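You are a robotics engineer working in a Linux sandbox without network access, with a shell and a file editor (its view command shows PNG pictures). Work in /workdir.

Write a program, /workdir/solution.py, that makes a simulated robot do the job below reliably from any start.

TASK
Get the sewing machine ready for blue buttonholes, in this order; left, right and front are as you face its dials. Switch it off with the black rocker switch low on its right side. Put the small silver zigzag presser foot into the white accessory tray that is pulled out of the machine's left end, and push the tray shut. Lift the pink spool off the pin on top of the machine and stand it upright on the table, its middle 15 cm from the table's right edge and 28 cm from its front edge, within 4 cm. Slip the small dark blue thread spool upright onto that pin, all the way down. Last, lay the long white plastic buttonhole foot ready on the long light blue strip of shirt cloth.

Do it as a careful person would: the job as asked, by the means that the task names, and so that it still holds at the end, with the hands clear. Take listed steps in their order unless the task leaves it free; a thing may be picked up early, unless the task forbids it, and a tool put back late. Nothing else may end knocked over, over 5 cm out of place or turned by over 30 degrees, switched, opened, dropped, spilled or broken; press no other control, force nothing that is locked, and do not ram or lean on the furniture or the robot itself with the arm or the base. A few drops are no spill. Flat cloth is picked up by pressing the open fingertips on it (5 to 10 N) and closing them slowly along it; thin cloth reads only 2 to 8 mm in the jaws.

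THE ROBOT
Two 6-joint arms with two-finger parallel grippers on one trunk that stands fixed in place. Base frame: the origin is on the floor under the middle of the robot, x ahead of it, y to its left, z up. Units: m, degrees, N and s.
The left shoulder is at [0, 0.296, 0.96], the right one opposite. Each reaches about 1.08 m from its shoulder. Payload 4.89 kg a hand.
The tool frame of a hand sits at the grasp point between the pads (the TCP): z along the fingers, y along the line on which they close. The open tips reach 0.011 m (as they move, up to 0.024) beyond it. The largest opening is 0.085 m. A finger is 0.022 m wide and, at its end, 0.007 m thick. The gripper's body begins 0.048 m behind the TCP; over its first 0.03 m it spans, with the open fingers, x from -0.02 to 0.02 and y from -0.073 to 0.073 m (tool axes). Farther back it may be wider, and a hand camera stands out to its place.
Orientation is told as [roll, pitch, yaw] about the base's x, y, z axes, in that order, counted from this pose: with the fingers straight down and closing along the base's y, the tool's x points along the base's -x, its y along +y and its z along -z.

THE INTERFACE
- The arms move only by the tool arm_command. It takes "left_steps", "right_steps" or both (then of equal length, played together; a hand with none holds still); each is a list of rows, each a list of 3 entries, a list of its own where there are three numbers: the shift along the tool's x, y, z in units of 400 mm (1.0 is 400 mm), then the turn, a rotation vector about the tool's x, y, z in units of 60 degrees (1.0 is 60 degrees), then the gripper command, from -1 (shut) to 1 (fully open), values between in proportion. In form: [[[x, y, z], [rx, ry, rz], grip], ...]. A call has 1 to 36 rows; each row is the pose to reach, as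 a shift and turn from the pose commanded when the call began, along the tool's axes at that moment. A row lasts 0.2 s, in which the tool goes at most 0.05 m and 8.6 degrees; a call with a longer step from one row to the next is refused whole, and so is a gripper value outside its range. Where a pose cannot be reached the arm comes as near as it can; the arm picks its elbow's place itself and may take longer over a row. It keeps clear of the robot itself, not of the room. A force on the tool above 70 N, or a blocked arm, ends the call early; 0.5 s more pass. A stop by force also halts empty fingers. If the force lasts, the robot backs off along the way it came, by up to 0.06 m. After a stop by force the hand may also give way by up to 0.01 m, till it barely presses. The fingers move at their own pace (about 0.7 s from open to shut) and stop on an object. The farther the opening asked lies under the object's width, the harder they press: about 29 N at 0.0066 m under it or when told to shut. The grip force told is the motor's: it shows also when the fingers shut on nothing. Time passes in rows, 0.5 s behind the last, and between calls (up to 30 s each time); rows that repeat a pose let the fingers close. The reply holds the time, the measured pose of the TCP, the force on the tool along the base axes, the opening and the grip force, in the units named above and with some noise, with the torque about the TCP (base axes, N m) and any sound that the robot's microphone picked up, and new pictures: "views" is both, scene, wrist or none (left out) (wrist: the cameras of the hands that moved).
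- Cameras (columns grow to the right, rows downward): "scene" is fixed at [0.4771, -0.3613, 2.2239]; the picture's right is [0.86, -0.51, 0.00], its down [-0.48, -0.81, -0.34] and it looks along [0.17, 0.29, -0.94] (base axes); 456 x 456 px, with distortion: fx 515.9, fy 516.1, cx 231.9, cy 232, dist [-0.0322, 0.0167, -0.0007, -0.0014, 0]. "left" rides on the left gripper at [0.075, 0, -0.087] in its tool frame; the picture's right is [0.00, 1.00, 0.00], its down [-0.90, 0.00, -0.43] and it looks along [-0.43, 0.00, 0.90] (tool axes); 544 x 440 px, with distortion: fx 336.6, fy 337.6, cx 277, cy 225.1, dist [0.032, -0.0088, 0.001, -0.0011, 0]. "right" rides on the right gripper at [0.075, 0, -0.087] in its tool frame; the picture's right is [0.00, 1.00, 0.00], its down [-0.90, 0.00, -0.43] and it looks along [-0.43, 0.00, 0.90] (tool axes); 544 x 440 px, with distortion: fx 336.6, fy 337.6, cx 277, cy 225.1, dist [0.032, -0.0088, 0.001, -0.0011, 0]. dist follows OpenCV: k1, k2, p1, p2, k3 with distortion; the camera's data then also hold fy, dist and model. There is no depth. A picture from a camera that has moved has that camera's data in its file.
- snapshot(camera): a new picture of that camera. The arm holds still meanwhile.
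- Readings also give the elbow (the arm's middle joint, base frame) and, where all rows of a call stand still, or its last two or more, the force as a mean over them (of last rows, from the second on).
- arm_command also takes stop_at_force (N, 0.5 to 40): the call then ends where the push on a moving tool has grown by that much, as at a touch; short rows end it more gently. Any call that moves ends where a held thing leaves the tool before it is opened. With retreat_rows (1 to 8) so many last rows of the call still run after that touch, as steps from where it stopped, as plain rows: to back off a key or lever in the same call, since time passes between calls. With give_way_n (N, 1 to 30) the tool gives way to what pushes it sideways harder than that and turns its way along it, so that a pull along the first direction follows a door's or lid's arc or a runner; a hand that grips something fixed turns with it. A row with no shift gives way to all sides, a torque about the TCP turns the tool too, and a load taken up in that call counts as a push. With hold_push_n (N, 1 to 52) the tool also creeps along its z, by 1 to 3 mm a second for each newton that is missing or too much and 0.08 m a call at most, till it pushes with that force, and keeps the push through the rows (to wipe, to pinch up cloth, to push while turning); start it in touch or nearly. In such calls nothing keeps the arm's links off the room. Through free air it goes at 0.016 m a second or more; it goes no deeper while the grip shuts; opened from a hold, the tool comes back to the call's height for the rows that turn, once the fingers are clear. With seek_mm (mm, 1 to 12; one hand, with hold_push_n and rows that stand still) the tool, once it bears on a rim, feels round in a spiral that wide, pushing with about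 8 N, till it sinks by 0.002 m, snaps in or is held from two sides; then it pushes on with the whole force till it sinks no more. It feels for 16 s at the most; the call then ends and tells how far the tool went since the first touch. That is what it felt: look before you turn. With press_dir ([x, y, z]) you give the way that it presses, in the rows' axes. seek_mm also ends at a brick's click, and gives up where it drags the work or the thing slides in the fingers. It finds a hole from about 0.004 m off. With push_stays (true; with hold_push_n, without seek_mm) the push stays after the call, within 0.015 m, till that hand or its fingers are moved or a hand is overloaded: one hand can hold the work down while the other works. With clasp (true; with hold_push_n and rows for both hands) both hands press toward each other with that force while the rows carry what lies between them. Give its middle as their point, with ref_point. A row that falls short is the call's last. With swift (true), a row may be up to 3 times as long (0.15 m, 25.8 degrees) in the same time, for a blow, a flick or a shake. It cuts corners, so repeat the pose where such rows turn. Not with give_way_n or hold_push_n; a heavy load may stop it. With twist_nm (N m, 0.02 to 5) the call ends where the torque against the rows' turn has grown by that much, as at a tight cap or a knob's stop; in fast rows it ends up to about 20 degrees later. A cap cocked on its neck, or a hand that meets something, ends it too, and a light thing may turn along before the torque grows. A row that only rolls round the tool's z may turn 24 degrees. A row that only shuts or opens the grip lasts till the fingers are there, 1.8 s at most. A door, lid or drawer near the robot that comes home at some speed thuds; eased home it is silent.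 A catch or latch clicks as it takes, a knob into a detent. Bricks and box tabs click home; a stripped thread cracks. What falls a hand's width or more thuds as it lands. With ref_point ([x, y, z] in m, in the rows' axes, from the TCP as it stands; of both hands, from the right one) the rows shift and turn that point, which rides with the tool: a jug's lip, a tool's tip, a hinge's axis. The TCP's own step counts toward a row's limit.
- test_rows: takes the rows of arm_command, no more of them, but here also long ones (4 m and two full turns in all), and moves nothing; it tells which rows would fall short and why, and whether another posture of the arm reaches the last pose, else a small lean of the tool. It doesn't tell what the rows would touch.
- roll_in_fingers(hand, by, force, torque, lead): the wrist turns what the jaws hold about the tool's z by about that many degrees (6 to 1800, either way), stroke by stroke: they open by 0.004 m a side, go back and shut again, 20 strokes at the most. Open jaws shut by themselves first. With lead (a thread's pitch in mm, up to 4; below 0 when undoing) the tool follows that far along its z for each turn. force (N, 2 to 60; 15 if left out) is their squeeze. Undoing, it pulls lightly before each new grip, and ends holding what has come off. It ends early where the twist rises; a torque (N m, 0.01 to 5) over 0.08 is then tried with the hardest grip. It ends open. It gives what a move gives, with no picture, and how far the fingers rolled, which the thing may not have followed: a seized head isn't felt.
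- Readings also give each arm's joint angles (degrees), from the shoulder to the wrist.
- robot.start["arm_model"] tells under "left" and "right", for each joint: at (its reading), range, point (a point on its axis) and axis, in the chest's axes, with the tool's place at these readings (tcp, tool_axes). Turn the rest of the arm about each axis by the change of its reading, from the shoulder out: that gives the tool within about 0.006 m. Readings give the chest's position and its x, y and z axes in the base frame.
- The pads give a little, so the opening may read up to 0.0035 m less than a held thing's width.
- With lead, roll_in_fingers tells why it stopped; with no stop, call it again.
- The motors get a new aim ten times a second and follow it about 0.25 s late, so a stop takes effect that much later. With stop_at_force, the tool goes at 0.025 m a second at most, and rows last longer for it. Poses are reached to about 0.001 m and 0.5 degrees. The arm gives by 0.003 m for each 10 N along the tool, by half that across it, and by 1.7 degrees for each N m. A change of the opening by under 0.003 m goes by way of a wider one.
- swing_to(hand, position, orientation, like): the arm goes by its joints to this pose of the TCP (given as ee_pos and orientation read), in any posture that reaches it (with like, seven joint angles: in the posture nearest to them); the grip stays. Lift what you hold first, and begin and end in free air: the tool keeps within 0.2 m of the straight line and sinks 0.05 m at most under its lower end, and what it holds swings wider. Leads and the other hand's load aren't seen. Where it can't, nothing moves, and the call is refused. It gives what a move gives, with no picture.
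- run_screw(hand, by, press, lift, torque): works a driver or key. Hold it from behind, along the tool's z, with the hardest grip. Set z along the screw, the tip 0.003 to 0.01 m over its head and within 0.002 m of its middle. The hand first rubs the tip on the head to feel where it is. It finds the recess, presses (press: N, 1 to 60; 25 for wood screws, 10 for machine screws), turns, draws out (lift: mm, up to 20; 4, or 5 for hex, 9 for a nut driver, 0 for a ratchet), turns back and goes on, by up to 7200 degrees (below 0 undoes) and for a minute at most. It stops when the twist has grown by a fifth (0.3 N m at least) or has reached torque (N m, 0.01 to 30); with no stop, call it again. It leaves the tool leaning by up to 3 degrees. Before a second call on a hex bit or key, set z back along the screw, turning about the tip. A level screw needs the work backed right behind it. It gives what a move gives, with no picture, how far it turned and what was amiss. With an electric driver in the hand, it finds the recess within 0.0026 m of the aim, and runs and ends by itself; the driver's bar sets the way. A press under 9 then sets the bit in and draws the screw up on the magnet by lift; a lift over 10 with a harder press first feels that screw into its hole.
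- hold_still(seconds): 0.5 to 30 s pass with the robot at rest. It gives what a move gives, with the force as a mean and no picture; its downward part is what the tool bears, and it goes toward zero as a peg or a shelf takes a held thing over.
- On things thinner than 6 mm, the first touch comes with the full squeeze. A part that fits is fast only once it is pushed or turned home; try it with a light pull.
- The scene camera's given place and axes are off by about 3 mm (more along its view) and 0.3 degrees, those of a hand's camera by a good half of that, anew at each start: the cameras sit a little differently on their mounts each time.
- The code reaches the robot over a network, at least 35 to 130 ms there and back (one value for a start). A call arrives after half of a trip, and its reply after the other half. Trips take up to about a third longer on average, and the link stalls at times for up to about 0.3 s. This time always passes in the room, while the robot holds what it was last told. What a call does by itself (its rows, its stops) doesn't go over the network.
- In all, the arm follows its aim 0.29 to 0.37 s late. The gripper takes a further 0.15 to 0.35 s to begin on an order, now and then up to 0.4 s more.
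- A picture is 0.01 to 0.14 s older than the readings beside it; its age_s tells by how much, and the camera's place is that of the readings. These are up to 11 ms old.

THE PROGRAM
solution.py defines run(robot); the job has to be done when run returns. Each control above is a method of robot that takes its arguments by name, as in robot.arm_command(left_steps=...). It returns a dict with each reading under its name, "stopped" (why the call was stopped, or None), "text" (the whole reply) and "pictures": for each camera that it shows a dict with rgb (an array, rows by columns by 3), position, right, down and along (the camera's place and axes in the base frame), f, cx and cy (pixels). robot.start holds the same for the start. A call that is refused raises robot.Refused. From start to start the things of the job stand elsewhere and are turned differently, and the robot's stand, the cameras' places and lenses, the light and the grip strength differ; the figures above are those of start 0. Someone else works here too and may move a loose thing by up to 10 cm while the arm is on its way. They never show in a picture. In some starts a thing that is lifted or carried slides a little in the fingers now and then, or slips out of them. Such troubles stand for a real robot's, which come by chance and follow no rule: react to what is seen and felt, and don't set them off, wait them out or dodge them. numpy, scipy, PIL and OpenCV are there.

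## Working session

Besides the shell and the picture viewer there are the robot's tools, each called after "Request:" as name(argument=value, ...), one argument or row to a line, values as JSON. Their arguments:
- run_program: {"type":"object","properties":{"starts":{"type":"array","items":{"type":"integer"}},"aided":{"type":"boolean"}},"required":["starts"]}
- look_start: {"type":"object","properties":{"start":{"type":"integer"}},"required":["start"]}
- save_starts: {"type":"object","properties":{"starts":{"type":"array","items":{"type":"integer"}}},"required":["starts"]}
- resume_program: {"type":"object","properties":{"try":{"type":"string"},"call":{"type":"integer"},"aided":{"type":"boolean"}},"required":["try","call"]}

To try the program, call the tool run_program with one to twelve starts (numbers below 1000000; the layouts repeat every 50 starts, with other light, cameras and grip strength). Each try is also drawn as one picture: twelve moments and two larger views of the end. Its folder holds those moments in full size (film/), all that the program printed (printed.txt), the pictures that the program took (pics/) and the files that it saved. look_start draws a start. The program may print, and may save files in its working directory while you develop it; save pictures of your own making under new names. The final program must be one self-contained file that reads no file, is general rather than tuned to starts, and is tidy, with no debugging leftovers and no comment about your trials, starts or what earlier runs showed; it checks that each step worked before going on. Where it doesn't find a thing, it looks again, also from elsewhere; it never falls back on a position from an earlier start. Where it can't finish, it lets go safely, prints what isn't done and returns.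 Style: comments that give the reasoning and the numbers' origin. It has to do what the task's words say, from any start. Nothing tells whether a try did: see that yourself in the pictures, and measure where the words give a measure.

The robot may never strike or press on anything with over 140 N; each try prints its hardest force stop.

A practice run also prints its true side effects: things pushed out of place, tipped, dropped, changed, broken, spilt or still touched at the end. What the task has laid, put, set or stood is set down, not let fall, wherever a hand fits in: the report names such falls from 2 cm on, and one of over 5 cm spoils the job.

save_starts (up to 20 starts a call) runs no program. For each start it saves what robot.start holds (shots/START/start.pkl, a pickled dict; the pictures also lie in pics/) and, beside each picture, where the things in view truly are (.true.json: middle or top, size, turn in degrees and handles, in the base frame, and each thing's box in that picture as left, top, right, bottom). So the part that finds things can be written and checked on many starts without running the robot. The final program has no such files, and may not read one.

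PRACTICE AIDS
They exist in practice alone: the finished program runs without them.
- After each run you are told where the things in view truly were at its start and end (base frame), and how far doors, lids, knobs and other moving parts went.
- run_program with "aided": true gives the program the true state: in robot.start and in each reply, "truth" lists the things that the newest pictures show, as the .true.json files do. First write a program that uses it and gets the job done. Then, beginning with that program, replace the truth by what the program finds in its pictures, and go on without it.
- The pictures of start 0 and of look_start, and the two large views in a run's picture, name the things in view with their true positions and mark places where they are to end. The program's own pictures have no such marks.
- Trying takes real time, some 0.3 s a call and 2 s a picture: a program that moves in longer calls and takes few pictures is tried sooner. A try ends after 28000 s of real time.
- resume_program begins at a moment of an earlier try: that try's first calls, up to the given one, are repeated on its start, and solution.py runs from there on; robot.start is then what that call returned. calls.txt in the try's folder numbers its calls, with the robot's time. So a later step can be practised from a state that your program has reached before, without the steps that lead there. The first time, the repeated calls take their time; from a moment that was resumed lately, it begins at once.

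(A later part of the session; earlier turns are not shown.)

Request:
run_program(
  starts=[0,2,3,4,5,6,7,9,13,20,21,38],
  aided=true,
)

```text
start 0: the program ran to its end; ended at 252 s after 113 calls; force stops 0; side effects: none; picture: runs/016_start0/film.png
truly, at the start (base frame, m): power switch middle [0.974, -0.249, 0.818], turned to 12.0 degrees (shut -12.0, open 12.0); zigzag presser foot middle [0.812, 0.082, 0.763], turned 63.0 degrees; accessory tray middle [0.971, 0.153, 0.812], slid to 0.1 (shut 0.0, open 0.1); thread spool middle [1.02, -0.176, 1.081], turned -59.0 degrees; table right end top [0.835, -0.06, 0.76], turned -90.0 degrees; thread spool middle [0.811, -0.159, 0.787], turned 156.0 degrees; spool pin top [1.02, -0.176, 1.054], turned -90.0 degrees; white buttonhole foot middle [0.755, -0.005, 0.764], turned -44.0 degrees; shirt placket strip middle [0.582, -0.035, 0.761]
truly, at the end (base frame, m): accessory tray middle [0.971, 0.053, 0.812], slid to 0.0 (shut 0.0, open 0.1); thread spool middle [0.783, -0.082, 0.787], turned 30.0 degrees; table right end top [0.835, -0.06, 0.76], turned -90.0 degrees; thread spool middle [0.811, -0.162, 0.787], turned 147.0 degrees; spool pin top [1.02, -0.176, 1.054], turned -90.0 degrees; white buttonhole foot middle [0.755, -0.005, 0.764], turned -44.0 degrees; shirt placket strip middle [0.582, -0.035, 0.761]
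truly, parts that move: power switch turns from -12 (shut) to 12 (open) degrees: 12 at the start, -12 to 12 on the way, -12 at the end; accessory tray slides from 0 (shut) to 100 (open) mm: 100 at the start, -0 to 100 on the way, 0 at the end; winder spindle turns from 0 (shut) to 360 (open) degrees: -0 at the start, -0 to -0 on the way, -0 at the end; bobbin winder slides from 0 (shut) to 10 (open) mm: 0 at the start, 0 to 0 on the way, 0 at the end; stitch dial turns from -100 (shut) to 100 (open) degrees: -60 at the start, -60 to -60 on the way, -60 at the end; thread tension dial turns from -50 (shut) to 50 (open) degrees: -0 at the start, -0 to -0 on the way, -0 at the end; hand wheel turns from 0 (shut) to 360 (open) degrees: 0 at the start, 0 to 0 on the way, -0 at the end; stitch length dial turns from -90 (shut) to 90 (open) degrees: 45 at the start, 45 to 45 on the way, 45 at the end
Trouble: the blue spool slipped out of the fingers.
Stopped: the right arm met something (stopped in row 1 (right hand): the held thing left the tool; the commanded pose is now the measured one). Not done: slipping the blue spool onto the pin; laying t

start 2: the program ran to its end; ended at 397 s after 190 calls; force stops 0; side effects: none; picture: runs/016_start2/film.png
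truly, at the start (base frame, m): power switch middle [0.774, -0.049, 0.818], turned to 12.0 degrees (shut -12.0, open 12.0); zigzag presser foot middle [0.495, 0.269, 0.763], turned 3.0 degrees; accessory tray top [0.779, 0.312, 0.782], turned -90.0 degrees; accessory tray middle [0.771, 0.354, 0.812], slid to 0.1 (shut 0.0, open 0.1); thread spool middle [0.82, 0.024, 1.081], turned -59.0 degrees; table right end top [0.635, 0.14, 0.76], turned -90.0 degrees; thread spool middle [0.505, 0.044, 0.787], turned -83.0 degrees; spool pin top [0.82, 0.024, 1.054], turned -90.0 degrees; white buttonhole foot middle [0.621, 0.221, 0.764], turned 106.0 degrees; shirt placket strip middle [0.382, 0.165, 0.761]; thread tension dial middle [0.734, 0.163, 1.008], turned to -0.0 degrees (shut -50.0, open 50.0); reverse key middle [0.737, 0.225, 0.972], slid to -0.0 (shut 0.0, open 0.003); start and stop key middle [0.737, 0.225, 0.946], slid to -0.0 (shut 0.0, open 0.003); stitch dial middle [0.731, 0.004, 1.0], turned to -60.0 degrees (shut -100.0, open 100.0); winder spindle middle [0.776, -0.006, 1.06], turned to -0.0 degrees (shut 0.0, open 360.0); bobbin winder middle [0.776, 0.001, 1.056], slid to 0.0 (shut 0.0, open 0.01)
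truly, at the end (base frame, m): power switch middle [0.774, -0.049, 0.818], turned to -12.0 degrees (shut -12.0, open 12.0); accessory tray middle [0.771, 0.254, 0.812], slid to 0.0 (shut 0.0, open 0.1); thread spool middle [0.585, 0.102, 0.787], turned -9.0 degrees; table right end top [0.635, 0.14, 0.76], turned -90.0 degrees; thread spool middle [0.819, 0.023, 1.081], turned -153.0 degrees; spool pin top [0.82, 0.024, 1.054], turned -90.0 degrees; white buttonhole foot middle [0.386, 0.174, 0.765], turned 176.0 degrees; shirt placket strip middle [0.382, 0.165, 0.761]
truly, parts that move: power switch turns from -12 (shut) to 12 (open) degrees: 12 at the start, -12 to 12 on the way, -12 at the end; accessory tray slides from 0 (shut) to 100 (open) mm: 100 at the start, -0 to 100 on the way, 0 at the end; thread tension dial turns from -50 (shut) to 50 (open) degrees: -0 at the start, -0 to -0 on the way, 0 at the end; reverse key slides from 0 (shut) to 3 (open) mm: -0 at the start, -0 to -0 on the way, -0 at the end; start and stop key slides from 0 (shut) to 3 (open) mm: -0 at the start, -0 to -0 on the way, -0 at the end; stitch dial turns from -100 (shut) to 100 (open) degrees: -60 at the start, -60 to -60 on the way, -60 at the end; winder spindle turns from 0 (shut) to 360 (open) degrees: -0 at the start, -0 to -0 on the way, -0 at the end; bobbin winder slides from 0 (shut) to 10 (open) mm: 0 at the start, 0 to 0 on the way, 0 at the end
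Trouble: the fingers missed the zigzag foot.
Trouble: the zigzag foot slipped out of the fingers.
All steps are done.

start 3: the program ran to its end; ended at 345 s after 153 calls; force stops 0; side effects: none; picture: runs/016_start3/film.png
truly, at the start (base frame, m): power switch middle [0.874, 0.051, 0.818], turned to 12.0 degrees (shut -12.0, open 12.0); zigzag presser foot middle [0.611, 0.359, 0.763], turned 163.0 degrees; accessory tray top [0.879, 0.412, 0.782], turned -90.0 degrees; accessory tray middle [0.871, 0.454, 0.812], slid to 0.1 (shut 0.0, open 0.1); thread spool middle [0.92, 0.124, 1.081], turned -59.0 degrees; table right end top [0.735, 0.24, 0.76], turned -90.0 degrees; thread spool middle [0.602, 0.184, 0.787], turned 48.0 degrees; white buttonhole foot middle [0.692, 0.305, 0.764], turned 14.0 degrees; shirt placket strip middle [0.482, 0.265, 0.761]
truly, at the end (base frame, m): power switch middle [0.874, 0.051, 0.818], turned to -12.0 degrees (shut -12.0, open 12.0); accessory tray middle [0.871, 0.354, 0.812], slid to 0.0 (shut 0.0, open 0.1); thread spool middle [0.691, 0.188, 0.787], turned 2.0 degrees; table right end top [0.735, 0.24, 0.76], turned -90.0 degrees; thread spool middle [0.919, 0.125, 1.081], turned -12.0 degrees; white buttonhole foot middle [0.481, 0.257, 0.765], turned -4.0 degrees; shirt placket strip middle [0.482, 0.264, 0.761]
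truly, parts that move: power switch turns from -12 (shut) to 12 (open) degrees: 12 at the start, -12 to 12 on the way, -12 at the end; accessory tray slides from 0 (shut) to 100 (open) mm: 100 at the start, -0 to 100 on the way, 0 at the end; winder spindle turns from 0 (shut) to 360 (open) degrees: -0 at the start, -0 to -0 on the way, -0 at the end; bobbin winder slides from 0 (shut) to 10 (open) mm: 0 at the start, 0 to 0 on the way, 0 at the end; stitch dial turns from -100 (shut) to 100 (open) degrees: -60 at the start, -60 to -60 on the way, -60 at the end; thread tension dial turns from -50 (shut) to 50 (open) degrees: -0 at the start, -0 to -0 on the way, -0 at the end; hand wheel turns from 0 (shut) to 360 (open) degrees: 0 at the start, 0 to 0 on the way, 0 at the end; stitch length dial turns from -90 (shut) to 90 (open) degrees: 45 at the start, 45 to 45 on the way, 45 at the end
All steps are done.

start 4: the program ran to its end; ended at 403 s after 188 calls; force stops 0; side effects: none; picture: runs/016_start4/film.png
truly, at the start (base frame, m): power switch middle [0.774, -0.099, 0.818], turned to 12.0 degrees (shut -12.0, open 12.0); zigzag presser foot middle [0.469, 0.261, 0.763], turned 127.0 degrees; accessory tray top [0.779, 0.262, 0.782], turned -90.0 degrees; accessory tray middle [0.771, 0.304, 0.812], slid to 0.1 (shut 0.0, open 0.1); thread spool middle [0.82, -0.026, 1.081], turned -59.0 degrees; table right end top [0.635, 0.09, 0.76], turned -90.0 degrees; thread spool middle [0.535, 0.048, 0.787], turned -60.0 degrees; spool pin top [0.82, -0.026, 1.054], turned -90.0 degrees; white buttonhole foot middle [0.61, 0.138, 0.764], turned 129.0 degrees; shirt placket strip middle [0.382, 0.115, 0.761]; stitch dial middle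 [0.731, -0.046, 1.0], turned to -60.0 degrees (shut -100.0, open 100.0); winder spindle middle [0.776, -0.056, 1.06], turned to -0.0 degrees (shut 0.0, open 360.0); bobbin winder middle [0.776, -0.049, 1.056], slid to 0.0 (shut 0.0, open 0.01)
truly, at the end (base frame, m): accessory tray middle [0.771, 0.204, 0.812], slid to 0.0 (shut 0.0, open 0.1); thread spool middle [0.607, 0.04, 0.787], turned -15.0 degrees; table right end top [0.635, 0.09, 0.76], turned -90.0 degrees; thread spool middle [0.819, -0.025, 1.081], turned -105.0 degrees; spool pin top [0.82, -0.026, 1.054], turned -90.0 degrees; white buttonhole foot middle [0.387, 0.122, 0.765], turned 176.0 degrees; shirt placket strip middle [0.382, 0.115, 0.761]
truly, parts that move: power switch turns from -12 (shut) to 12 (open) degrees: 12 at the start, -12 to 12 on the way, -12 at the end; accessory tray slides from 0 (shut) to 100 (open) mm: 100 at the start, -0 to 100 on the way, 0 at the end; stitch dial turns from -100 (shut) to 100 (open) degrees: -60 at the start, -60 to -60 on the way, -60 at the end; winder spindle turns from 0 (shut) to 360 (open) degrees: -0 at the start, -0 to -0 on the way, -0 at the end; bobbin winder slides from 0 (shut) to 10 (open) mm: 0 at the start, 0 to 0 on the way, 0 at the end; thread tension dial turns from -50 (shut) to 50 (open) degrees: -0 at the start, -0 to -0 on the way, 0 at the end; reverse key slides from 0 (shut) to 3 (open) mm: -0 at the start, -0 to -0 on the way, -0 at the end; hand wheel turns from 0 (shut) to 360 (open) degrees: 0 at the start, 0 to 0 on the way, 0 at the end
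Trouble: the buttonhole foot slipped out of the fingers.
Trouble: the buttonhole foot slipped out of the fingers.
All steps are done.

start 5: the program ran to its end; ended at 333 s after 151 calls; force stops 0; side effects: none; picture: runs/016_start5/film.png
truly, at the start (base frame, m): power switch middle [0.774, -0.049, 0.818], turned to 12.0 degrees (shut -12.0, open 12.0); zigzag presser foot middle [0.646, 0.333, 0.763], turned 159.0 degrees; accessory tray top [0.779, 0.312, 0.782], turned -90.0 degrees; accessory tray middle [0.771, 0.354, 0.812], slid to 0.1 (shut 0.0, open 0.1); thread spool middle [0.82, 0.024, 1.081], turned -59.0 degrees; table right end top [0.635, 0.14, 0.76], turned -90.0 degrees; thread spool middle [0.515, 0.063, 0.787], turned 41.0 degrees; spool pin top [0.82, 0.024, 1.054], turned -90.0 degrees; white buttonhole foot middle [0.563, 0.222, 0.764], turned 97.0 degrees; shirt placket strip middle [0.382, 0.165, 0.761]
truly, at the end (base frame, m): power switch middle [0.774, -0.049, 0.818], turned to -12.0 degrees (shut -12.0, open 12.0); accessory tray middle [0.771, 0.254, 0.812], slid to 0.0 (shut 0.0, open 0.1); thread spool middle [0.584, 0.102, 0.787], turned 1.0 degrees; table right end top [0.635, 0.14, 0.76], turned -90.0 degrees; thread spool middle [0.82, 0.026, 1.081], turned -27.0 degrees; spool pin top [0.82, 0.024, 1.054], turned -90.0 degrees; white buttonhole foot middle [0.382, 0.155, 0.765], turned -4.0 degrees; shirt placket strip middle [0.383, 0.164, 0.761]
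truly, parts that move: power switch turns from -12 (shut) to 12 (open) degrees: 12 at the start, -12 to 12 on the way, -12 at the end; accessory tray slides from 0 (shut) to 100 (open) mm: 100 at the start, -0 to 100 on the way, 0 at the end; thread tension dial turns from -50 (shut) to 50 (open) degrees: -0 at the start, -0 to -0 on the way, -0 at the end; reverse key slides from 0 (shut) to 3 (open) mm: -0 at the start, -0 to -0 on the way, -0 at the end; start and stop key slides from 0 (shut) to 3 (open) mm: -0 at the start, -0 to -0 on the way, -0 at the end; winder spindle turns from 0 (shut) to 360 (open) degrees: -0 at the start, -0 to -0 on the way, 0 at the end; bobbin winder slides from 0 (shut) to 10 (open) mm: 0 at the start, 0 to 0 on the way, 0 at the end; stitch dial turns from -100 (shut) to 100 (open) degrees: -60 at the start, -60 to -60 on the way, -60 at the end
All steps are done.

start 6: the program ran to its end; ended at 333 s after 152 calls; force stops 0; side effects: none; picture: runs/016_start6/film.png
truly, at the start (base frame, m): power switch middle [0.724, -0.099, 0.818], turned to 12.0 degrees (shut -12.0, open 12.0); zigzag presser foot middle [0.48, 0.175, 0.763], turned 61.0 degrees; accessory tray top [0.729, 0.262, 0.782], turned -90.0 degrees; accessory tray middle [0.721, 0.304, 0.812], slid to 0.1 (shut 0.0, open 0.1); thread spool middle [0.77, -0.026, 1.081], turned -59.0 degrees; table right end top [0.585, 0.09, 0.76], turned -90.0 degrees; thread spool middle [0.444, 0.013, 0.787], turned 25.0 degrees; spool pin top [0.77, -0.026, 1.054], turned -90.0 degrees; white buttonhole foot middle [0.51, 0.114, 0.764], turned 106.0 degrees; shirt placket strip middle [0.332, 0.115, 0.761]; thread tension dial middle [0.684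, 0.113, 1.008], turned to -0.0 degrees (shut -50.0, open 50.0); winder spindle middle [0.726, -0.056, 1.06], turned to -0.0 degrees (shut 0.0, open 360.0); bobbin winder middle [0.726, -0.049, 1.056], slid to 0.0 (shut 0.0, open 0.01); stitch dial middle [0.681, -0.046, 1.0], turned to -60.0 degrees (shut -100.0, open 100.0); reverse key middle [0.687, 0.175, 0.972], slid to -0.0 (shut 0.0, open 0.003); start and stop key middle [0.687, 0.175, 0.946], slid to -0.0 (shut 0.0, open 0.003)
truly, at the end (base frame, m): accessory tray middle [0.721, 0.204, 0.812], slid to 0.0 (shut 0.0, open 0.1); thread spool middle [0.539, 0.045, 0.787], turned -14.0 degrees; table right end top [0.585, 0.09, 0.76], turned -90.0 degrees; thread spool middle [0.769, -0.026, 1.081], turned -50.0 degrees; spool pin top [0.77, -0.026, 1.054], turned -90.0 degrees; white buttonhole foot middle [0.338, 0.116, 0.765], turned 173.0 degrees; shirt placket strip middle [0.332, 0.115, 0.761]; reverse key middle [0.687, 0.175, 0.972], slid to -0.0 (shut 0.0, open 0.003); start and stop key middle [0.687, 0.175, 0.946], slid to -0.0 (shut 0.0, open 0.003); thread tension dial middle [0.684, 0.113, 1.008], turned to 0.0 degrees (shut -50.0, open 50.0)
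truly, parts that move: power switch turns from -12 (shut) to 12 (open) degrees: 12 at the start, -12 to 12 on the way, -12 at the end; accessory tray slides from 0 (shut) to 100 (open) mm: 100 at the start, -0 to 100 on the way, 0 at the end; thread tension dial turns from -50 (shut) to 50 (open) degrees: -0 at the start, -0 to -0 on the way, 0 at the end; winder spindle turns from 0 (shut) to 360 (open) degrees: -0 at the start, -0 to -0 on the way, -0 at the end; bobbin winder slides from 0 (shut) to 10 (open) mm: 0 at the start, 0 to 0 on the way, 0 at the end; stitch dial turns from -100 (shut) to 100 (open) degrees: -60 at the start, -60 to -60 on the way, -60 at the end; reverse key slides from 0 (shut) to 3 (open) mm: -0 at the start, -0 to -0 on the way, -0 at the end; start and stop key slides from 0 (shut) to 3 (open) mm: -0 at the start, -0 to -0 on the way, -0 at the end
All steps are done.

start 7: the program ran to its end; ended at 359 s after 170 calls; force stops 0; side effects: none; picture: runs/016_start7/film.png
truly, at the start (base frame, m): power switch middle [0.824, -0.099, 0.818], turned to 12.0 degrees (shut -12.0, open 12.0); zigzag presser foot middle [0.656, 0.227, 0.763], turned 4.0 degrees; accessory tray top [0.829, 0.262, 0.782], turned -90.0 degrees; accessory tray middle [0.821, 0.304, 0.812], slid to 0.1 (shut 0.0, open 0.1); thread spool middle [0.87, -0.026, 1.081], turned -59.0 degrees; table right end top [0.685, 0.09, 0.76], turned -90.0 degrees; thread spool middle [0.663, -0.01, 0.787], turned -163.0 degrees; white buttonhole foot middle [0.634, 0.146, 0.764], turned -139.0 degrees; shirt placket strip middle [0.432, 0.115, 0.761]
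truly, at the end (base frame, m): accessory tray middle [0.821, 0.204, 0.812], slid to 0.0 (shut 0.0, open 0.1); thread spool middle [0.61, 0.052, 0.787], turned -55.0 degrees; table right end top [0.685, 0.09, 0.76], turned -90.0 degrees; thread spool middle [0.869, -0.026, 1.081], turned -157.0 degrees; white buttonhole foot middle [0.435, 0.122, 0.765], turned 176.0 degrees; shirt placket strip middle [0.432, 0.115, 0.761]
truly, parts that move: power switch turns from -12 (shut) to 12 (open) degrees: 12 at the start, -12 to 12 on the way, -12 at the end; accessory tray slides from 0 (shut) to 100 (open) mm: 100 at the start, -0 to 100 on the way, 0 at the end; winder spindle turns from 0 (shut) to 360 (open) degrees: -0 at the start, -0 to -0 on the way, -0 at the end; bobbin winder slides from 0 (shut) to 10 (open) mm: 0 at the start, 0 to 0 on the way, 0 at the end; stitch dial turns from -100 (shut) to 100 (open) degrees: -60 at the start, -60 to -60 on the way, -60 at the end; thread tension dial turns from -50 (shut) to 50 (open) degrees: -0 at the start, -0 to -0 on the way, -0 at the end; hand wheel turns from 0 (shut) to 360 (open) degrees: 0 at the start, 0 to 0 on the way, 0 at the end; stitch length dial turns from -90 (shut) to 90 (open) degrees: 45 at the start, 45 to 45 on the way, 45 at the end
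Trouble: the fingers missed the zigzag foot.
All steps are done.

start 9: the program ran to its end; ended at 418 s after 188 calls; force stops 0; side effects: none; picture: runs/016_start9/film.png
truly, at the start (base frame, m): power switch middle [0.974, -0.249, 0.818], turned to 12.0 degrees (shut -12.0, open 12.0); zigzag presser foot middle [0.772, 0.036, 0.763], turned 87.0 degrees; accessory tray top [0.979, 0.112, 0.782], turned -90.0 degrees; accessory tray middle [0.971, 0.153, 0.812], slid to 0.1 (shut 0.0, open 0.1); thread spool middle [1.02, -0.176, 1.081], turned -59.0 degrees; table right end top [0.835, -0.06, 0.76], turned -90.0 degrees; thread spool middle [0.799, -0.159, 0.787], turned -40.0 degrees; white buttonhole foot middle [0.772, 0.001, 0.764], turned 90.0 degrees; shirt placket strip middle [0.582, -0.035, 0.761]
truly, at the end (base frame, m): power switch middle [0.974, -0.249, 0.818], turned to -12.0 degrees (shut -12.0, open 12.0); accessory tray middle [0.971, 0.053, 0.812], slid to 0.0 (shut 0.0, open 0.1); thread spool middle [0.783, -0.08, 0.787], turned 11.0 degrees; table right end top [0.835, -0.06, 0.76], turned -90.0 degrees; thread spool middle [1.02, -0.175, 1.081], turned -111.0 degrees; white buttonhole foot middle [0.587, -0.046, 0.765], turned 0.0 degrees; shirt placket strip middle [0.582, -0.035, 0.761]
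truly, parts that move: power switch turns from -12 (shut) to 12 (open) degrees: 12 at the start, -12 to 12 on the way, -12 at the end; accessory tray slides from 0 (shut) to 100 (open) mm: 100 at the start, -0 to 100 on the way, 0 at the end; winder spindle turns from 0 (shut) to 360 (open) degrees: -0 at the start, -0 to -0 on the way, -0 at the end; bobbin winder slides from 0 (shut) to 10 (open) mm: 0 at the start, 0 to 0 on the way, 0 at the end; stitch dial turns from -100 (shut) to 100 (open) degrees: -60 at the start, -60 to -60 on the way, -60 at the end; thread tension dial turns from -50 (shut) to 50 (open) degrees: -0 at the start, -0 to -0 on the way, -0 at the end; hand wheel turns from 0 (shut) to 360 (open) degrees: 0 at the start, 0 to 0 on the way, -0 at the end; stitch length dial turns from -90 (shut) to 90 (open) degrees: 45 at the start, 45 to 45 on the way, 45 at the end
Trouble: the fingers missed the zigzag foot.
All steps are done.

start 13: the program ran to its end; ended at 379 s after 170 calls; force stops 0; side effects: none; picture: runs/016_start13/film.png
truly, at the start (base frame, m): power switch middle [0.874, -0.049, 0.818], turned to 12.0 degrees (shut -12.0, open 12.0); zigzag presser foot middle [0.791, 0.327, 0.763], turned 93.0 degrees; accessory tray top [0.879, 0.312, 0.782], turned -90.0 degrees; accessory tray middle [0.871, 0.354, 0.812], slid to 0.1 (shut 0.0, open 0.1); thread spool middle [0.92, 0.024, 1.081], turned -59.0 degrees; table right end top [0.735, 0.14, 0.76], turned -90.0 degrees; thread spool middle [0.674, 0.049, 0.787], turned -1.0 degrees; spool pin top [0.92, 0.024, 1.054], turned -90.0 degrees; white buttonhole foot middle [0.667, 0.197, 0.764], turned 141.0 degrees; shirt placket strip middle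 [0.482, 0.165, 0.761]
truly, at the end (base frame, m): accessory tray middle [0.871, 0.254, 0.812], slid to 0.0 (shut 0.0, open 0.1); thread spool middle [0.698, 0.123, 0.787], turned -35.0 degrees; table right end top [0.735, 0.14, 0.76], turned -90.0 degrees; thread spool middle [0.919, 0.025, 1.081], turned -59.0 degrees; spool pin top [0.92, 0.024, 1.054], turned -90.0 degrees; white buttonhole foot middle [0.484, 0.172, 0.765], turned 176.0 degrees; shirt placket strip middle [0.482, 0.165, 0.761]
truly, parts that move: power switch turns from -12 (shut) to 12 (open) degrees: 12 at the start, -12 to 12 on the way, -12 at the end; accessory tray slides from 0 (shut) to 100 (open) mm: 100 at the start, -0 to 100 on the way, 0 at the end; winder spindle turns from 0 (shut) to 360 (open) degrees: -0 at the start, -0 to -0 on the way, 0 at the end; bobbin winder slides from 0 (shut) to 10 (open) mm: 0 at the start, 0 to 0 on the way, 0 at the end; stitch dial turns from -100 (shut) to 100 (open) degrees: -60 at the start, -60 to -60 on the way, -60 at the end; thread tension dial turns from -50 (shut) to 50 (open) degrees: -0 at the start, -0 to -0 on the way, -0 at the end; hand wheel turns from 0 (shut) to 360 (open) degrees: 0 at the start, 0 to 0 on the way, -0 at the end; stitch length dial turns from -90 (shut) to 90 (open) degrees: 45 at the start, 45 to 45 on the way, 45 at the end
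Trouble: the blue spool slipped out of the fingers.
All steps are done.

start 20: the program ran to its end; ended at 359 s after 168 calls; force stops 0; side effects: none; picture: runs/016_start20/film.png
truly, at the start (base frame, m): zigzag presser foot middle [0.447, 0.061, 0.763], turned -154.0 degrees; accessory tray top [0.729, 0.062, 0.782], turned -90.0 degrees; accessory tray middle [0.721, 0.104, 0.812], slid to 0.1 (shut 0.0, open 0.1); thread spool middle [0.77, -0.226, 1.081], turned -59.0 degrees; table right end top [0.585, -0.11, 0.76], turned -90.0 degrees; thread spool middle [0.471, -0.209, 0.787], turned 111.0 degrees; spool pin top [0.77, -0.226, 1.054], turned -90.0 degrees; white buttonhole foot middle [0.552, -0.028, 0.764], turned -18.0 degrees; shirt placket strip middle [0.332, -0.085, 0.761]; winder spindle middle [0.726, -0.256, 1.06], turned to -0.0 degrees (shut 0.0, open 360.0); stitch dial middle [0.681, -0.246, 1.0], turned to -60.0 degrees (shut -100.0, open 100.0); bobbin winder middle [0.726, -0.249, 1.056], slid to 0.0 (shut 0.0, open 0.01); thread tension dial middle [0.684, -0.087, 1.008], turned to -0.0 degrees (shut -50.0, open 50.0); stitch length dial middle [0.681, -0.246, 0.928], turned to 45.0 degrees (shut -90.0, open 90.0); hand wheel middle [0.747, -0.309, 0.998], turned to 0.0 degrees (shut 0.0, open 360.0)
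truly, at the end (base frame, m): power switch middle [0.724, -0.299, 0.818], turned to -12.0 degrees (shut -12.0, open 12.0); accessory tray middle [0.721, 0.004, 0.812], slid to 0.0 (shut 0.0, open 0.1); thread spool middle [0.532, -0.144, 0.787], turned -10.0 degrees; table right end top [0.585, -0.11, 0.76], turned -90.0 degrees; thread spool middle [0.77, -0.226, 1.081], turned 40.0 degrees; white buttonhole foot middle [0.331, -0.094, 0.765], turned -4.0 degrees; shirt placket strip middle [0.332, -0.085, 0.761]; winder spindle middle [0.726, -0.256, 1.06], turned to -0.0 degrees (shut 0.0, open 360.0); stitch dial middle [0.681, -0.246, 1.0], turned to -60.0 degrees (shut -100.0, open 100.0); bobbin winder middle [0.726, -0.249, 1.056], slid to 0.0 (shut 0.0, open 0.01); hand wheel middle [0.747, -0.309, 0.998], turned to 0.0 degrees (shut 0.0, open 360.0); stitch length dial middle [0.681, -0.246, 0.928], turned to 45.0 degrees (shut -90.0, open 90.0)
truly, parts that move: accessory tray slides from 0 (shut) to 100 (open) mm: 100 at the start, -0 to 100 on the way, 0 at the end; winder spindle turns from 0 (shut) to 360 (open) degrees: -0 at the start, -0 to -0 on the way, -0 at the end; stitch dial turns from -100 (shut) to 100 (open) degrees: -60 at the start, -60 to -60 on the way, -60 at the end; bobbin winder slides from 0 (shut) to 10 (open) mm: 0 at the start, 0 to 0 on the way, 0 at the end; thread tension dial turns from -50 (shut) to 50 (open) degrees: -0 at the start, -0 to -0 on the way, -0 at the end; stitch length dial turns from -90 (shut) to 90 (open) degrees: 45 at the start, 45 to 45 on the way, 45 at the end; hand wheel turns from 0 (shut) to 360 (open) degrees: 0 at the start, 0 to 0 on the way, 0 at the end; reverse key slides from 0 (shut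) to 3 (open) mm: -0 at the start, -0 to -0 on the way, -0 at the end
Trouble: the buttonhole foot slipped out of the fingers.
All steps are done.

start 21: the program ran to its end; ended at 342 s after 152 calls; force stops 0; side effects: none; picture: runs/016_start21/film.png
truly, at the start (base frame, m): power switch middle [0.974, -0.049, 0.818], turned to 12.0 degrees (shut -12.0, open 12.0); zigzag presser foot middle [0.687, 0.298, 0.763], turned -144.0 degrees; accessory tray middle [0.971, 0.353, 0.812], slid to 0.1 (shut 0.0, open 0.1); thread spool middle [1.02, 0.024, 1.081], turned -59.0 degrees; table right end top [0.835, 0.14, 0.76], turned -90.0 degrees; thread spool middle [0.678, 0.04, 0.787], turned 4.0 degrees; white buttonhole foot middle [0.793, 0.204, 0.764], turned 118.0 degrees; shirt placket strip middle [0.582, 0.165, 0.761]
truly, at the end (base frame, m): accessory tray middle [0.971, 0.253, 0.812], slid to 0.0 (shut 0.0, open 0.1); thread spool middle [0.784, 0.101, 0.787], turned -149.0 degrees; table right end top [0.835, 0.14, 0.76], turned -90.0 degrees; thread spool middle [1.019, 0.025, 1.081], turned 83.0 degrees; spool pin top [1.02, 0.024, 1.054], turned -90.0 degrees; white buttonhole foot middle [0.586, 0.171, 0.765], turned 176.0 degrees; shirt placket strip middle [0.582, 0.164, 0.761]
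truly, parts that move: power switch turns from -12 (shut) to 12 (open) degrees: 12 at the start, -12 to 12 on the way, -12 at the end; accessory tray slides from 0 (shut) to 100 (open) mm: 100 at the start, -0 to 100 on the way, 0 at the end; winder spindle turns from 0 (shut) to 360 (open) degrees: -0 at the start, -0 to -0 on the way, 0 at the end; bobbin winder slides from 0 (shut) to 10 (open) mm: 0 at the start, 0 to 0 on the way, 0 at the end; stitch dial turns from -100 (shut) to 100 (open) degrees: -60 at the start, -60 to -60 on the way, -60 at the end; thread tension dial turns from -50 (shut) to 50 (open) degrees: -0 at the start, -0 to -0 on the way, -0 at the end; hand wheel turns from 0 (shut) to 360 (open) degrees: 0 at the start, 0 to 0 on the way, 0 at the end; stitch length dial turns from -90 (shut) to 90 (open) degrees: 45 at the start, 45 to 45 on the way, 45 at the end
All steps are done.

start 38: the program ran to its end; ended at 364 s after 170 calls; force stops 0; side effects: none; picture: runs/016_start38/film.png
truly, at the start (base frame, m): power switch middle [0.724, 0.101, 0.818], turned to 12.0 degrees (shut -12.0, open 12.0); zigzag presser foot middle [0.521, 0.4, 0.763], turned 67.0 degrees; accessory tray middle [0.721, 0.504, 0.812], slid to 0.1 (shut 0.0, open 0.1); thread spool middle [0.77, 0.174, 1.081], turned -59.0 degrees; table right end top [0.585, 0.29, 0.76], turned -90.0 degrees; thread spool middle [0.553, 0.197, 0.787], turned 178.0 degrees; spool pin top [0.77, 0.174, 1.054], turned -90.0 degrees; white buttonhole foot middle [0.543, 0.332, 0.764], turned -59.0 degrees; shirt placket strip middle [0.332, 0.315, 0.761]; thread take-up lever middle [0.702, 0.348, 1.025], turned to 0.0 degrees (shut 0.0, open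 48.0); thread tension dial middle [0.684, 0.313, 1.008], turned to -0.0 degrees (shut -50.0, open 50.0); reverse key middle [0.687, 0.375, 0.972], slid to -0.0 (shut 0.0, open 0.003); start and stop key middle [0.687, 0.375, 0.946], slid to -0.0 (shut 0.0, open 0.003); winder spindle middle [0.726, 0.144, 1.06], turned to -0.0 degrees (shut 0.0, open 360.0); stitch dial middle [0.681, 0.154, 1.0], turned to -60.0 degrees (shut -100.0, open 100.0); bobbin winder middle [0.726, 0.151, 1.056], slid to 0.0 (shut 0.0, open 0.01)
truly, at the end (base frame, m): power switch middle [0.724, 0.101, 0.818], turned to -12.0 degrees (shut -12.0, open 12.0); accessory tray middle [0.721, 0.404, 0.812], slid to 0.0 (shut 0.0, open 0.1); thread spool middle [0.532, 0.259, 0.787], turned -10.0 degrees; table right end top [0.585, 0.29, 0.76], turned -90.0 degrees; thread spool middle [0.769, 0.175, 1.081], turned 129.0 degrees; spool pin top [0.77, 0.174, 1.054], turned -90.0 degrees; white buttonhole foot middle [0.336, 0.324, 0.765], turned 176.0 degrees; shirt placket strip middle [0.332, 0.315, 0.761]; thread tension dial middle [0.684, 0.313, 1.008], turned to -0.0 degrees (shut -50.0, open 50.0); reverse key middle [0.687, 0.375, 0.972], slid to -0.0 (shut 0.0, open 0.003); start and stop key middle [0.687, 0.375, 0.946], slid to -0.0 (shut 0.0, open 0.003); stitch dial middle [0.681, 0.154, 1.0], turned to -60.0 degrees (shut -100.0, open 100.0); bobbin winder middle [0.726, 0.151, 1.056], slid to 0.0 (shut 0.0, open 0.01); winder spindle middle [0.726, 0.144, 1.06], turned to -0.0 degrees (shut 0.0, open 360.0)
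truly, parts that move: power switch turns from -12 (shut) to 12 (open) degrees: 12 at the start, -12 to 12 on the way, -12 at the end; accessory tray slides from 0 (shut) to 100 (open) mm: 100 at the start, -0 to 100 on the way, 0 at the end; thread take-up lever turns from 0 (shut) to 48 (open) degrees: 0 at the start, 0 to 0 on the way, 0 at the end; thread tension dial turns from -50 (shut) to 50 (open) degrees: -0 at the start, -0 to -0 on the way, -0 at the end; reverse key slides from 0 (shut) to 3 (open) mm: -0 at the start, -0 to -0 on the way, -0 at the end; start and stop key slides from 0 (shut) to 3 (open) mm: -0 at the start, -0 to -0 on the way, -0 at the end; winder spindle turns from 0 (shut) to 360 (open) degrees: -0 at the start, -0 to -0 on the way, -0 at the end; stitch dial turns from -100 (shut) to 100 (open) degrees: -60 at the start, -60 to -60 on the way, -60 at the end
Trouble: the fingers missed the buttonhole foot.
All steps are done.
```

```bash
cd /workdir; cat > ev.sh <<'E'
# ev.sh run before after
for d in runs/$1*; do if grep -q "^Trouble\|^Stopped" $d/spy.txt; then echo "== $d"; sed 's/  */ /g' $d/spy.txt | grep -v "snapshot" | sed 's/stopped in row [0-9]* ([a-z]* hand)://; s/; the commanded pose.* / /' | cut -c1-${4:-190} | grep -B$2 -A$3 "^Trouble\|^Stopped"; fi; done
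E
for s in 0 2 4 13 20; do bash ev.sh 016_start$s/ 3 3 | head -24; done
```

```text
grep: runs/016_start0/calls.txt/spy.txt: Not a directory
grep: runs/016_start0/film/spy.txt: No such file or directory
grep: runs/016_start0/film.png/spy.txt: Not a directory
grep: runs/016_start0/log.pkl/spy.txt: Not a directory
grep: runs/016_start0/pics/spy.txt: No such file or directory
grep: runs/016_start0/printed.txt/spy.txt: Not a directory
grep: runs/016_start0/solution.py/spy.txt: Not a directory
grep: runs/016_start0/spy.txt/spy.txt: Not a directory
grep: runs/016_start2/calls.txt/spy.txt: Not a directory
grep: runs/016_start2/film/spy.txt: No such file or directory
grep: runs/016_start2/film.png/spy.txt: Not a directory
grep: runs/016_start2/log.pkl/spy.txt: Not a directory
grep: runs/016_start2/pics/spy.txt: No such file or directory
grep: runs/016_start2/printed.txt/spy.txt: Not a directory
grep: runs/016_start2/solution.py/spy.txt: Not a directory
grep: runs/016_start2/spy.txt/spy.txt: Not a directory
grep: runs/016_start4/calls.txt/spy.txt: Not a directory
grep: runs/016_start4/film/spy.txt: No such file or directory
grep: runs/016_start4/film.png/spy.txt: Not a directory
grep: runs/016_start4/log.pkl/spy.txt: Not a directory
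grep: runs/016_start4/pics/spy.txt: No such file or directory
grep: runs/016_start4/printed.txt/spy.txt: Not a directory
grep: runs/016_start4/solution.py/spy.txt: Not a directory
grep: runs/016_start4/spy.txt/spy.txt: Not a directory
grep: runs/016_start13/calls.txt/spy.txt: Not a directory
grep: runs/016_start13/film/spy.txt: No such file or directory
grep: runs/016_start13/film.png/spy.txt: Not a directory
grep: runs/016_start13/log.pkl/spy.txt: Not a directory
grep: runs/016_start13/pics/spy.txt: No such file or directory
grep: runs/016_start13/printed.txt/spy.txt: Not a directory
grep: runs/016_start13/solution.py/spy.txt: Not a directory
grep: runs/016_start13/spy.txt/spy.txt: Not a directory
grep: runs/016_start20/calls.txt/spy.txt: Not a directory
grep: runs/016_start20/film/spy.txt: No such file or directory
grep: runs/016_start20/film.png/spy.txt: Not a directory
grep: runs/016_start20/log.pkl/spy.txt: Not a directory
grep: runs/016_start20/pics/spy.txt: No such file or directory
grep: runs/016_start20/printed.txt/spy.txt: Not a directory
grep: runs/016_start20/solution.py/spy.txt: Not a directory
grep: runs/016_start20/spy.txt/spy.txt: Not a directory
```

```bash
cd /workdir && cat > ev.sh <<'E'
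# ev.sh before after dirs...
B=$1; A=$2; shift; shift
for d in "$@"; do if grep -q "^Trouble\|^Stopped" $d/spy.txt; then echo "== $d"; sed 's/  */ /g' $d/spy.txt | grep -v "snapshot" | sed 's/stopped in row \([0-9]*\) ([a-z]* hand):/row \1/; s/; the commanded pose.* / /' | cut -c1-190 | grep -B$B -A$A "^Trouble\|^Stopped"; fi; done
E
bash ev.sh 3 4 runs/016_start{0,2,4,13,20}
```

```text
== runs/016_start0
 108 242.0 r 2 [0.8127, -0.1661, 0.8017] [-0.2, 52.1, -80.2] F [0.9, 0.0, -0.2] w 0.0467 grip_spool
 109 244.3 r 1 [0.8127, -0.1661, 0.8017] [-0.2, 52.1, -80.2] F [-0.6, -0.2, 0.5] w 0.029 grip_spool
 110 245.8 r 4 [0.8119, -0.167, 0.8738] [-0.2, 52.1, -80.2] F [-0.2, -0.1, -0.2] w 0.0002 take_spool
Trouble: the blue spool slipped out of the fingers.
 111 246.6 r 4 [0.812, -0.167, 0.8741] [-0.2, 52.1, -80.2] F [-0.1, -0.3, 0.9] w 0.0002 row 1 the held thing left the tool rise
Stopped: the right arm met something (row 1 the held thing left the tool strip.
 113 252.0 r 18 [0.4161, -0.4098, 1.2194] [0.3, -0.2, -0.1] F [0.1, -0.2, 0.0] w 0.0002 
== runs/016_start2
 45 92.4 l 16 stop=2.5 [0.4946, 0.2737, 0.7834] [0.0, 0.1, 92.9] F [-0.7, 0.5, 1.2] w 0.03 TOUCH take_foot
 46 93.9 l 1 [0.4947, 0.274, 0.7845] [0.0, 0.1, 92.9] F [0.1, -0.4, 2.5] w 0.0124 take_foot
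 47 95.1 l 1 [0.4944, 0.2735, 0.7841] [0.0, 0.0, 92.9] F [-0.1, 1.6, 2.8] w 0.0 take_foot
Trouble: the fingers missed the zigzag foot.
 48 96.8 l 5 [0.4939, 0.2743, 0.8728] [0.0, 0.1, 92.9] F [0.6, 1.1, 0.0] w 0.0 rise
 50 100.7 l 11 [0.7793, 0.3926, 0.9293] [0.1, 19.9, 105.0] F [0.6, 0.7, 0.1] w 0.0 foot_in_tray
 51 102.6 l 1 [0.7793, 0.3926, 0.9294] [0.0, 19.9, 105.0] F [-0.3, 0.4, 0.0] w 0.0853 foot_in_tray
 = bin_change 0.0 0.0s
--
 64 124.8 l 4 [0.5038, 0.1899, 0.8539] [0.1, -0.1, 93.0] F [0.3, 0.1, -0.3] w 0.0156 stow_zigzag_foot
 66 129.0 l 19 [0.5991, 0.2484, 0.8908] [0.1, 0.4, 49.4] F [0.2, -0.7, -0.2] w 0.0 row 10 the held thing left the tool stow_zigzag_foot
 ! MOVED zigzag presser foot [([0.504, 0.187, 0.832], 1)] -> [0.642, 0.179, 0.763] 0
Trouble: the zigzag foot slipped out of the fingers.
 68 133.5 l 13 [0.7797, 0.3908, 0.9314] [-0.1, 19.9, 105.0] F [-0.4, -0.3, -0.8] w 0.0 foot_in_tray
 69 135.3 l 1 [0.7798, 0.391, 0.9312] [-0.2, 19.9, 105.0] F [-0.1, 0.2, 0.0] w 0.0853 foot_in_tray
 = bin_change 0.0 0.0s
 72 140.1 l 12 [0.5126, 0.2149, 0.9511] [-0.3, 20.0, 75.0] F [0.2, -0.3, -1.1] w 0.0853 find
== runs/016_start4
 136 299.7 l 2 [0.6172, 0.1458, 0.8013] [0.0, -0.2, 38.7] F [0.1, 0.0, 0.1] w 0.0209 lay_buttonhole_foot
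 137 302.5 l 5 [0.5129, 0.1449, 0.8024] [0.2, -0.2, 59.3] F [0.1, -0.6, -0.5] w 0.0001 row 5 the held thing left the tool lay_buttonhole_foot
 ! MOVED white buttonhole foot [([0.61, 0.137, 0.782], 0)] -> [0.544, 0.135, 0.764] 0
Trouble: the buttonhole foot slipped out of the fingers.
 138 304.2 l 5 [0.513, 0.1447, 0.8915] [0.1, -0.2, 59.3] F [-0.5, -0.7, 0.6] w 0.0001 rise
 139 306.1 l 1 [0.513, 0.1447, 0.8914] [0.1, -0.2, 59.3] F [0.6, -0.7, 0.4] w 0.0851 find
 141 309.9 l 8 [0.4115, 0.1523, 1.0715] [0.0, 20.1, 75.2] F [0.4, -0.6, 0.2] w 0.0851 find
 = note butt [0.542 0.135] err [-2.1 -0.3] 1 | clot [0.384 0.114] err [ 2. -1.] | pink [0.607 0.04 ] err [-0.2 -0.3] 3.1s
--
 154 336.6 l 2 [0.5499, 0.1441, 0.801] [0.0, 0.0, 51.9] F [-0.3, 0.0, -0.5] w 0.0208 lay_buttonhole_foot
 155 338.9 l 5 [0.4686, 0.1382, 0.802] [-0.4, -0.1, 69.0] F [-0.5, -0.1, 0.2] w 0.0 row 5 the held thing left the tool lay_buttonhole_foot
 ! MOVED white buttonhole foot [([0.545, 0.134, 0.781], 0)] -> [0.514, 0.134, 0.764] 0
Trouble: the buttonhole foot slipped out of the fingers.
 156 340.6 l 5 [0.4676, 0.138, 0.8928] [-0.4, -0.1, 69.0] F [0.3, 0.0, -0.1] w 0.0 rise
 157 342.5 l 1 [0.4676, 0.1379, 0.8929] [-0.4, -0.1, 69.0] F [-0.8, 1.6, 0.4] w 0.0852 find
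 159 346.0 l 7 [0.3915, 0.1374, 1.0707] [-0.3, 19.9, 75.1] F [0.8, -0.1, -0.6] w 0.0852 find
 = note butt [0.512 0.133] err [-2. -0.7] -0 | clot [0.384 0.114] err [ 2.1 -0.9] | pink [0.607 0.04 ] err [ 0.1 -0.5] 3.0s
== runs/016_start13
 ! MOVED thread spool [([0.698, 0.123, 0.787], 0), ([0.673, 0.049, 0.787], 0)] -> [0.663, 0.053, 0.791] 21
 107 245.6 r 19 [0.6767, 0.0425, 0.8725] [-0.6, 52.1, -70.3] F [0.5, -0.8, 0.1] w 0.0001 row 1 the held thing left the tool mount_blue_spool
 ! MOVED thread spool [([0.698, 0.123, 0.787], 0), ([0.663, 0.053, 0.791], 21)] -> [0.675, 0.051, 0.787] 0
Trouble: the blue spool slipped out of the fingers.
 108 248.1 r 1 [0.6767, 0.0426, 0.8725] [-0.6, 52.1, -70.3] F [0.8, 0.3, 0.5] w 0.0851 find
 110 253.7 r 16 [0.6405, 0.0505, 0.9607] [-0.1, -10.2, 0.0] F [0.0, -0.4, 1.0] w 0.0848 find
 = note blue [0.675 0.052] err [-0.1 0.5] | butt [0.665 0.199] err [-2.3 2. ] -0 | clot -? | pink [0.698 0.124] err [-0.4 0.6] 3.0s
 113 262.7 r 16 [0.6854, 0.0223, 0.8812] [0.3, 52.1, -69.7] F [-1.1, 0.7, 0.5] w 0.0848 take_spool
== runs/016_start20
 135 291.5 r 2 [0.5493, -0.0392, 0.801] [0.0, 0.0, -108.6] F [0.5, -0.2, 0.0] w 0.0208 lay_buttonhole_foot
 136 294.0 r 5 [0.4555, -0.0708, 0.8025] [-0.2, 0.3, -94.1] F [0.1, -0.5, -1.0] w 0.0001 row 5 the held thing left the tool lay_buttonhole_foot
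 ! MOVED white buttonhole foot [([0.551, -0.027, 0.781], 0)] -> [0.514, -0.04, 0.764] 0
Trouble: the buttonhole foot slipped out of the fingers.
 137 295.7 r 5 [0.4557, -0.0717, 0.8932] [-0.2, 0.3, -94.1] F [0.3, -0.5, -0.6] w 0.0001 rise
 138 297.7 r 1 [0.4555, -0.0718, 0.893] [-0.2, 0.3, -94.1] F [0.1, -0.7, 0.1] w 0.0848 find
 140 301.5 r 9 [0.3395, -0.0985, 1.0719] [0.0, 20.0, -135.0] F [-0.2, -0.3, -0.2] w 0.0848 find
 = note butt [ 0.516 -0.041] err [ 1.9 -0.9] -0 | clot [ 0.334 -0.085] err [ 1.6 -0.3] | pink [ 0.533 -0.144] err [ 1.2 -0.4] 2.7s
```

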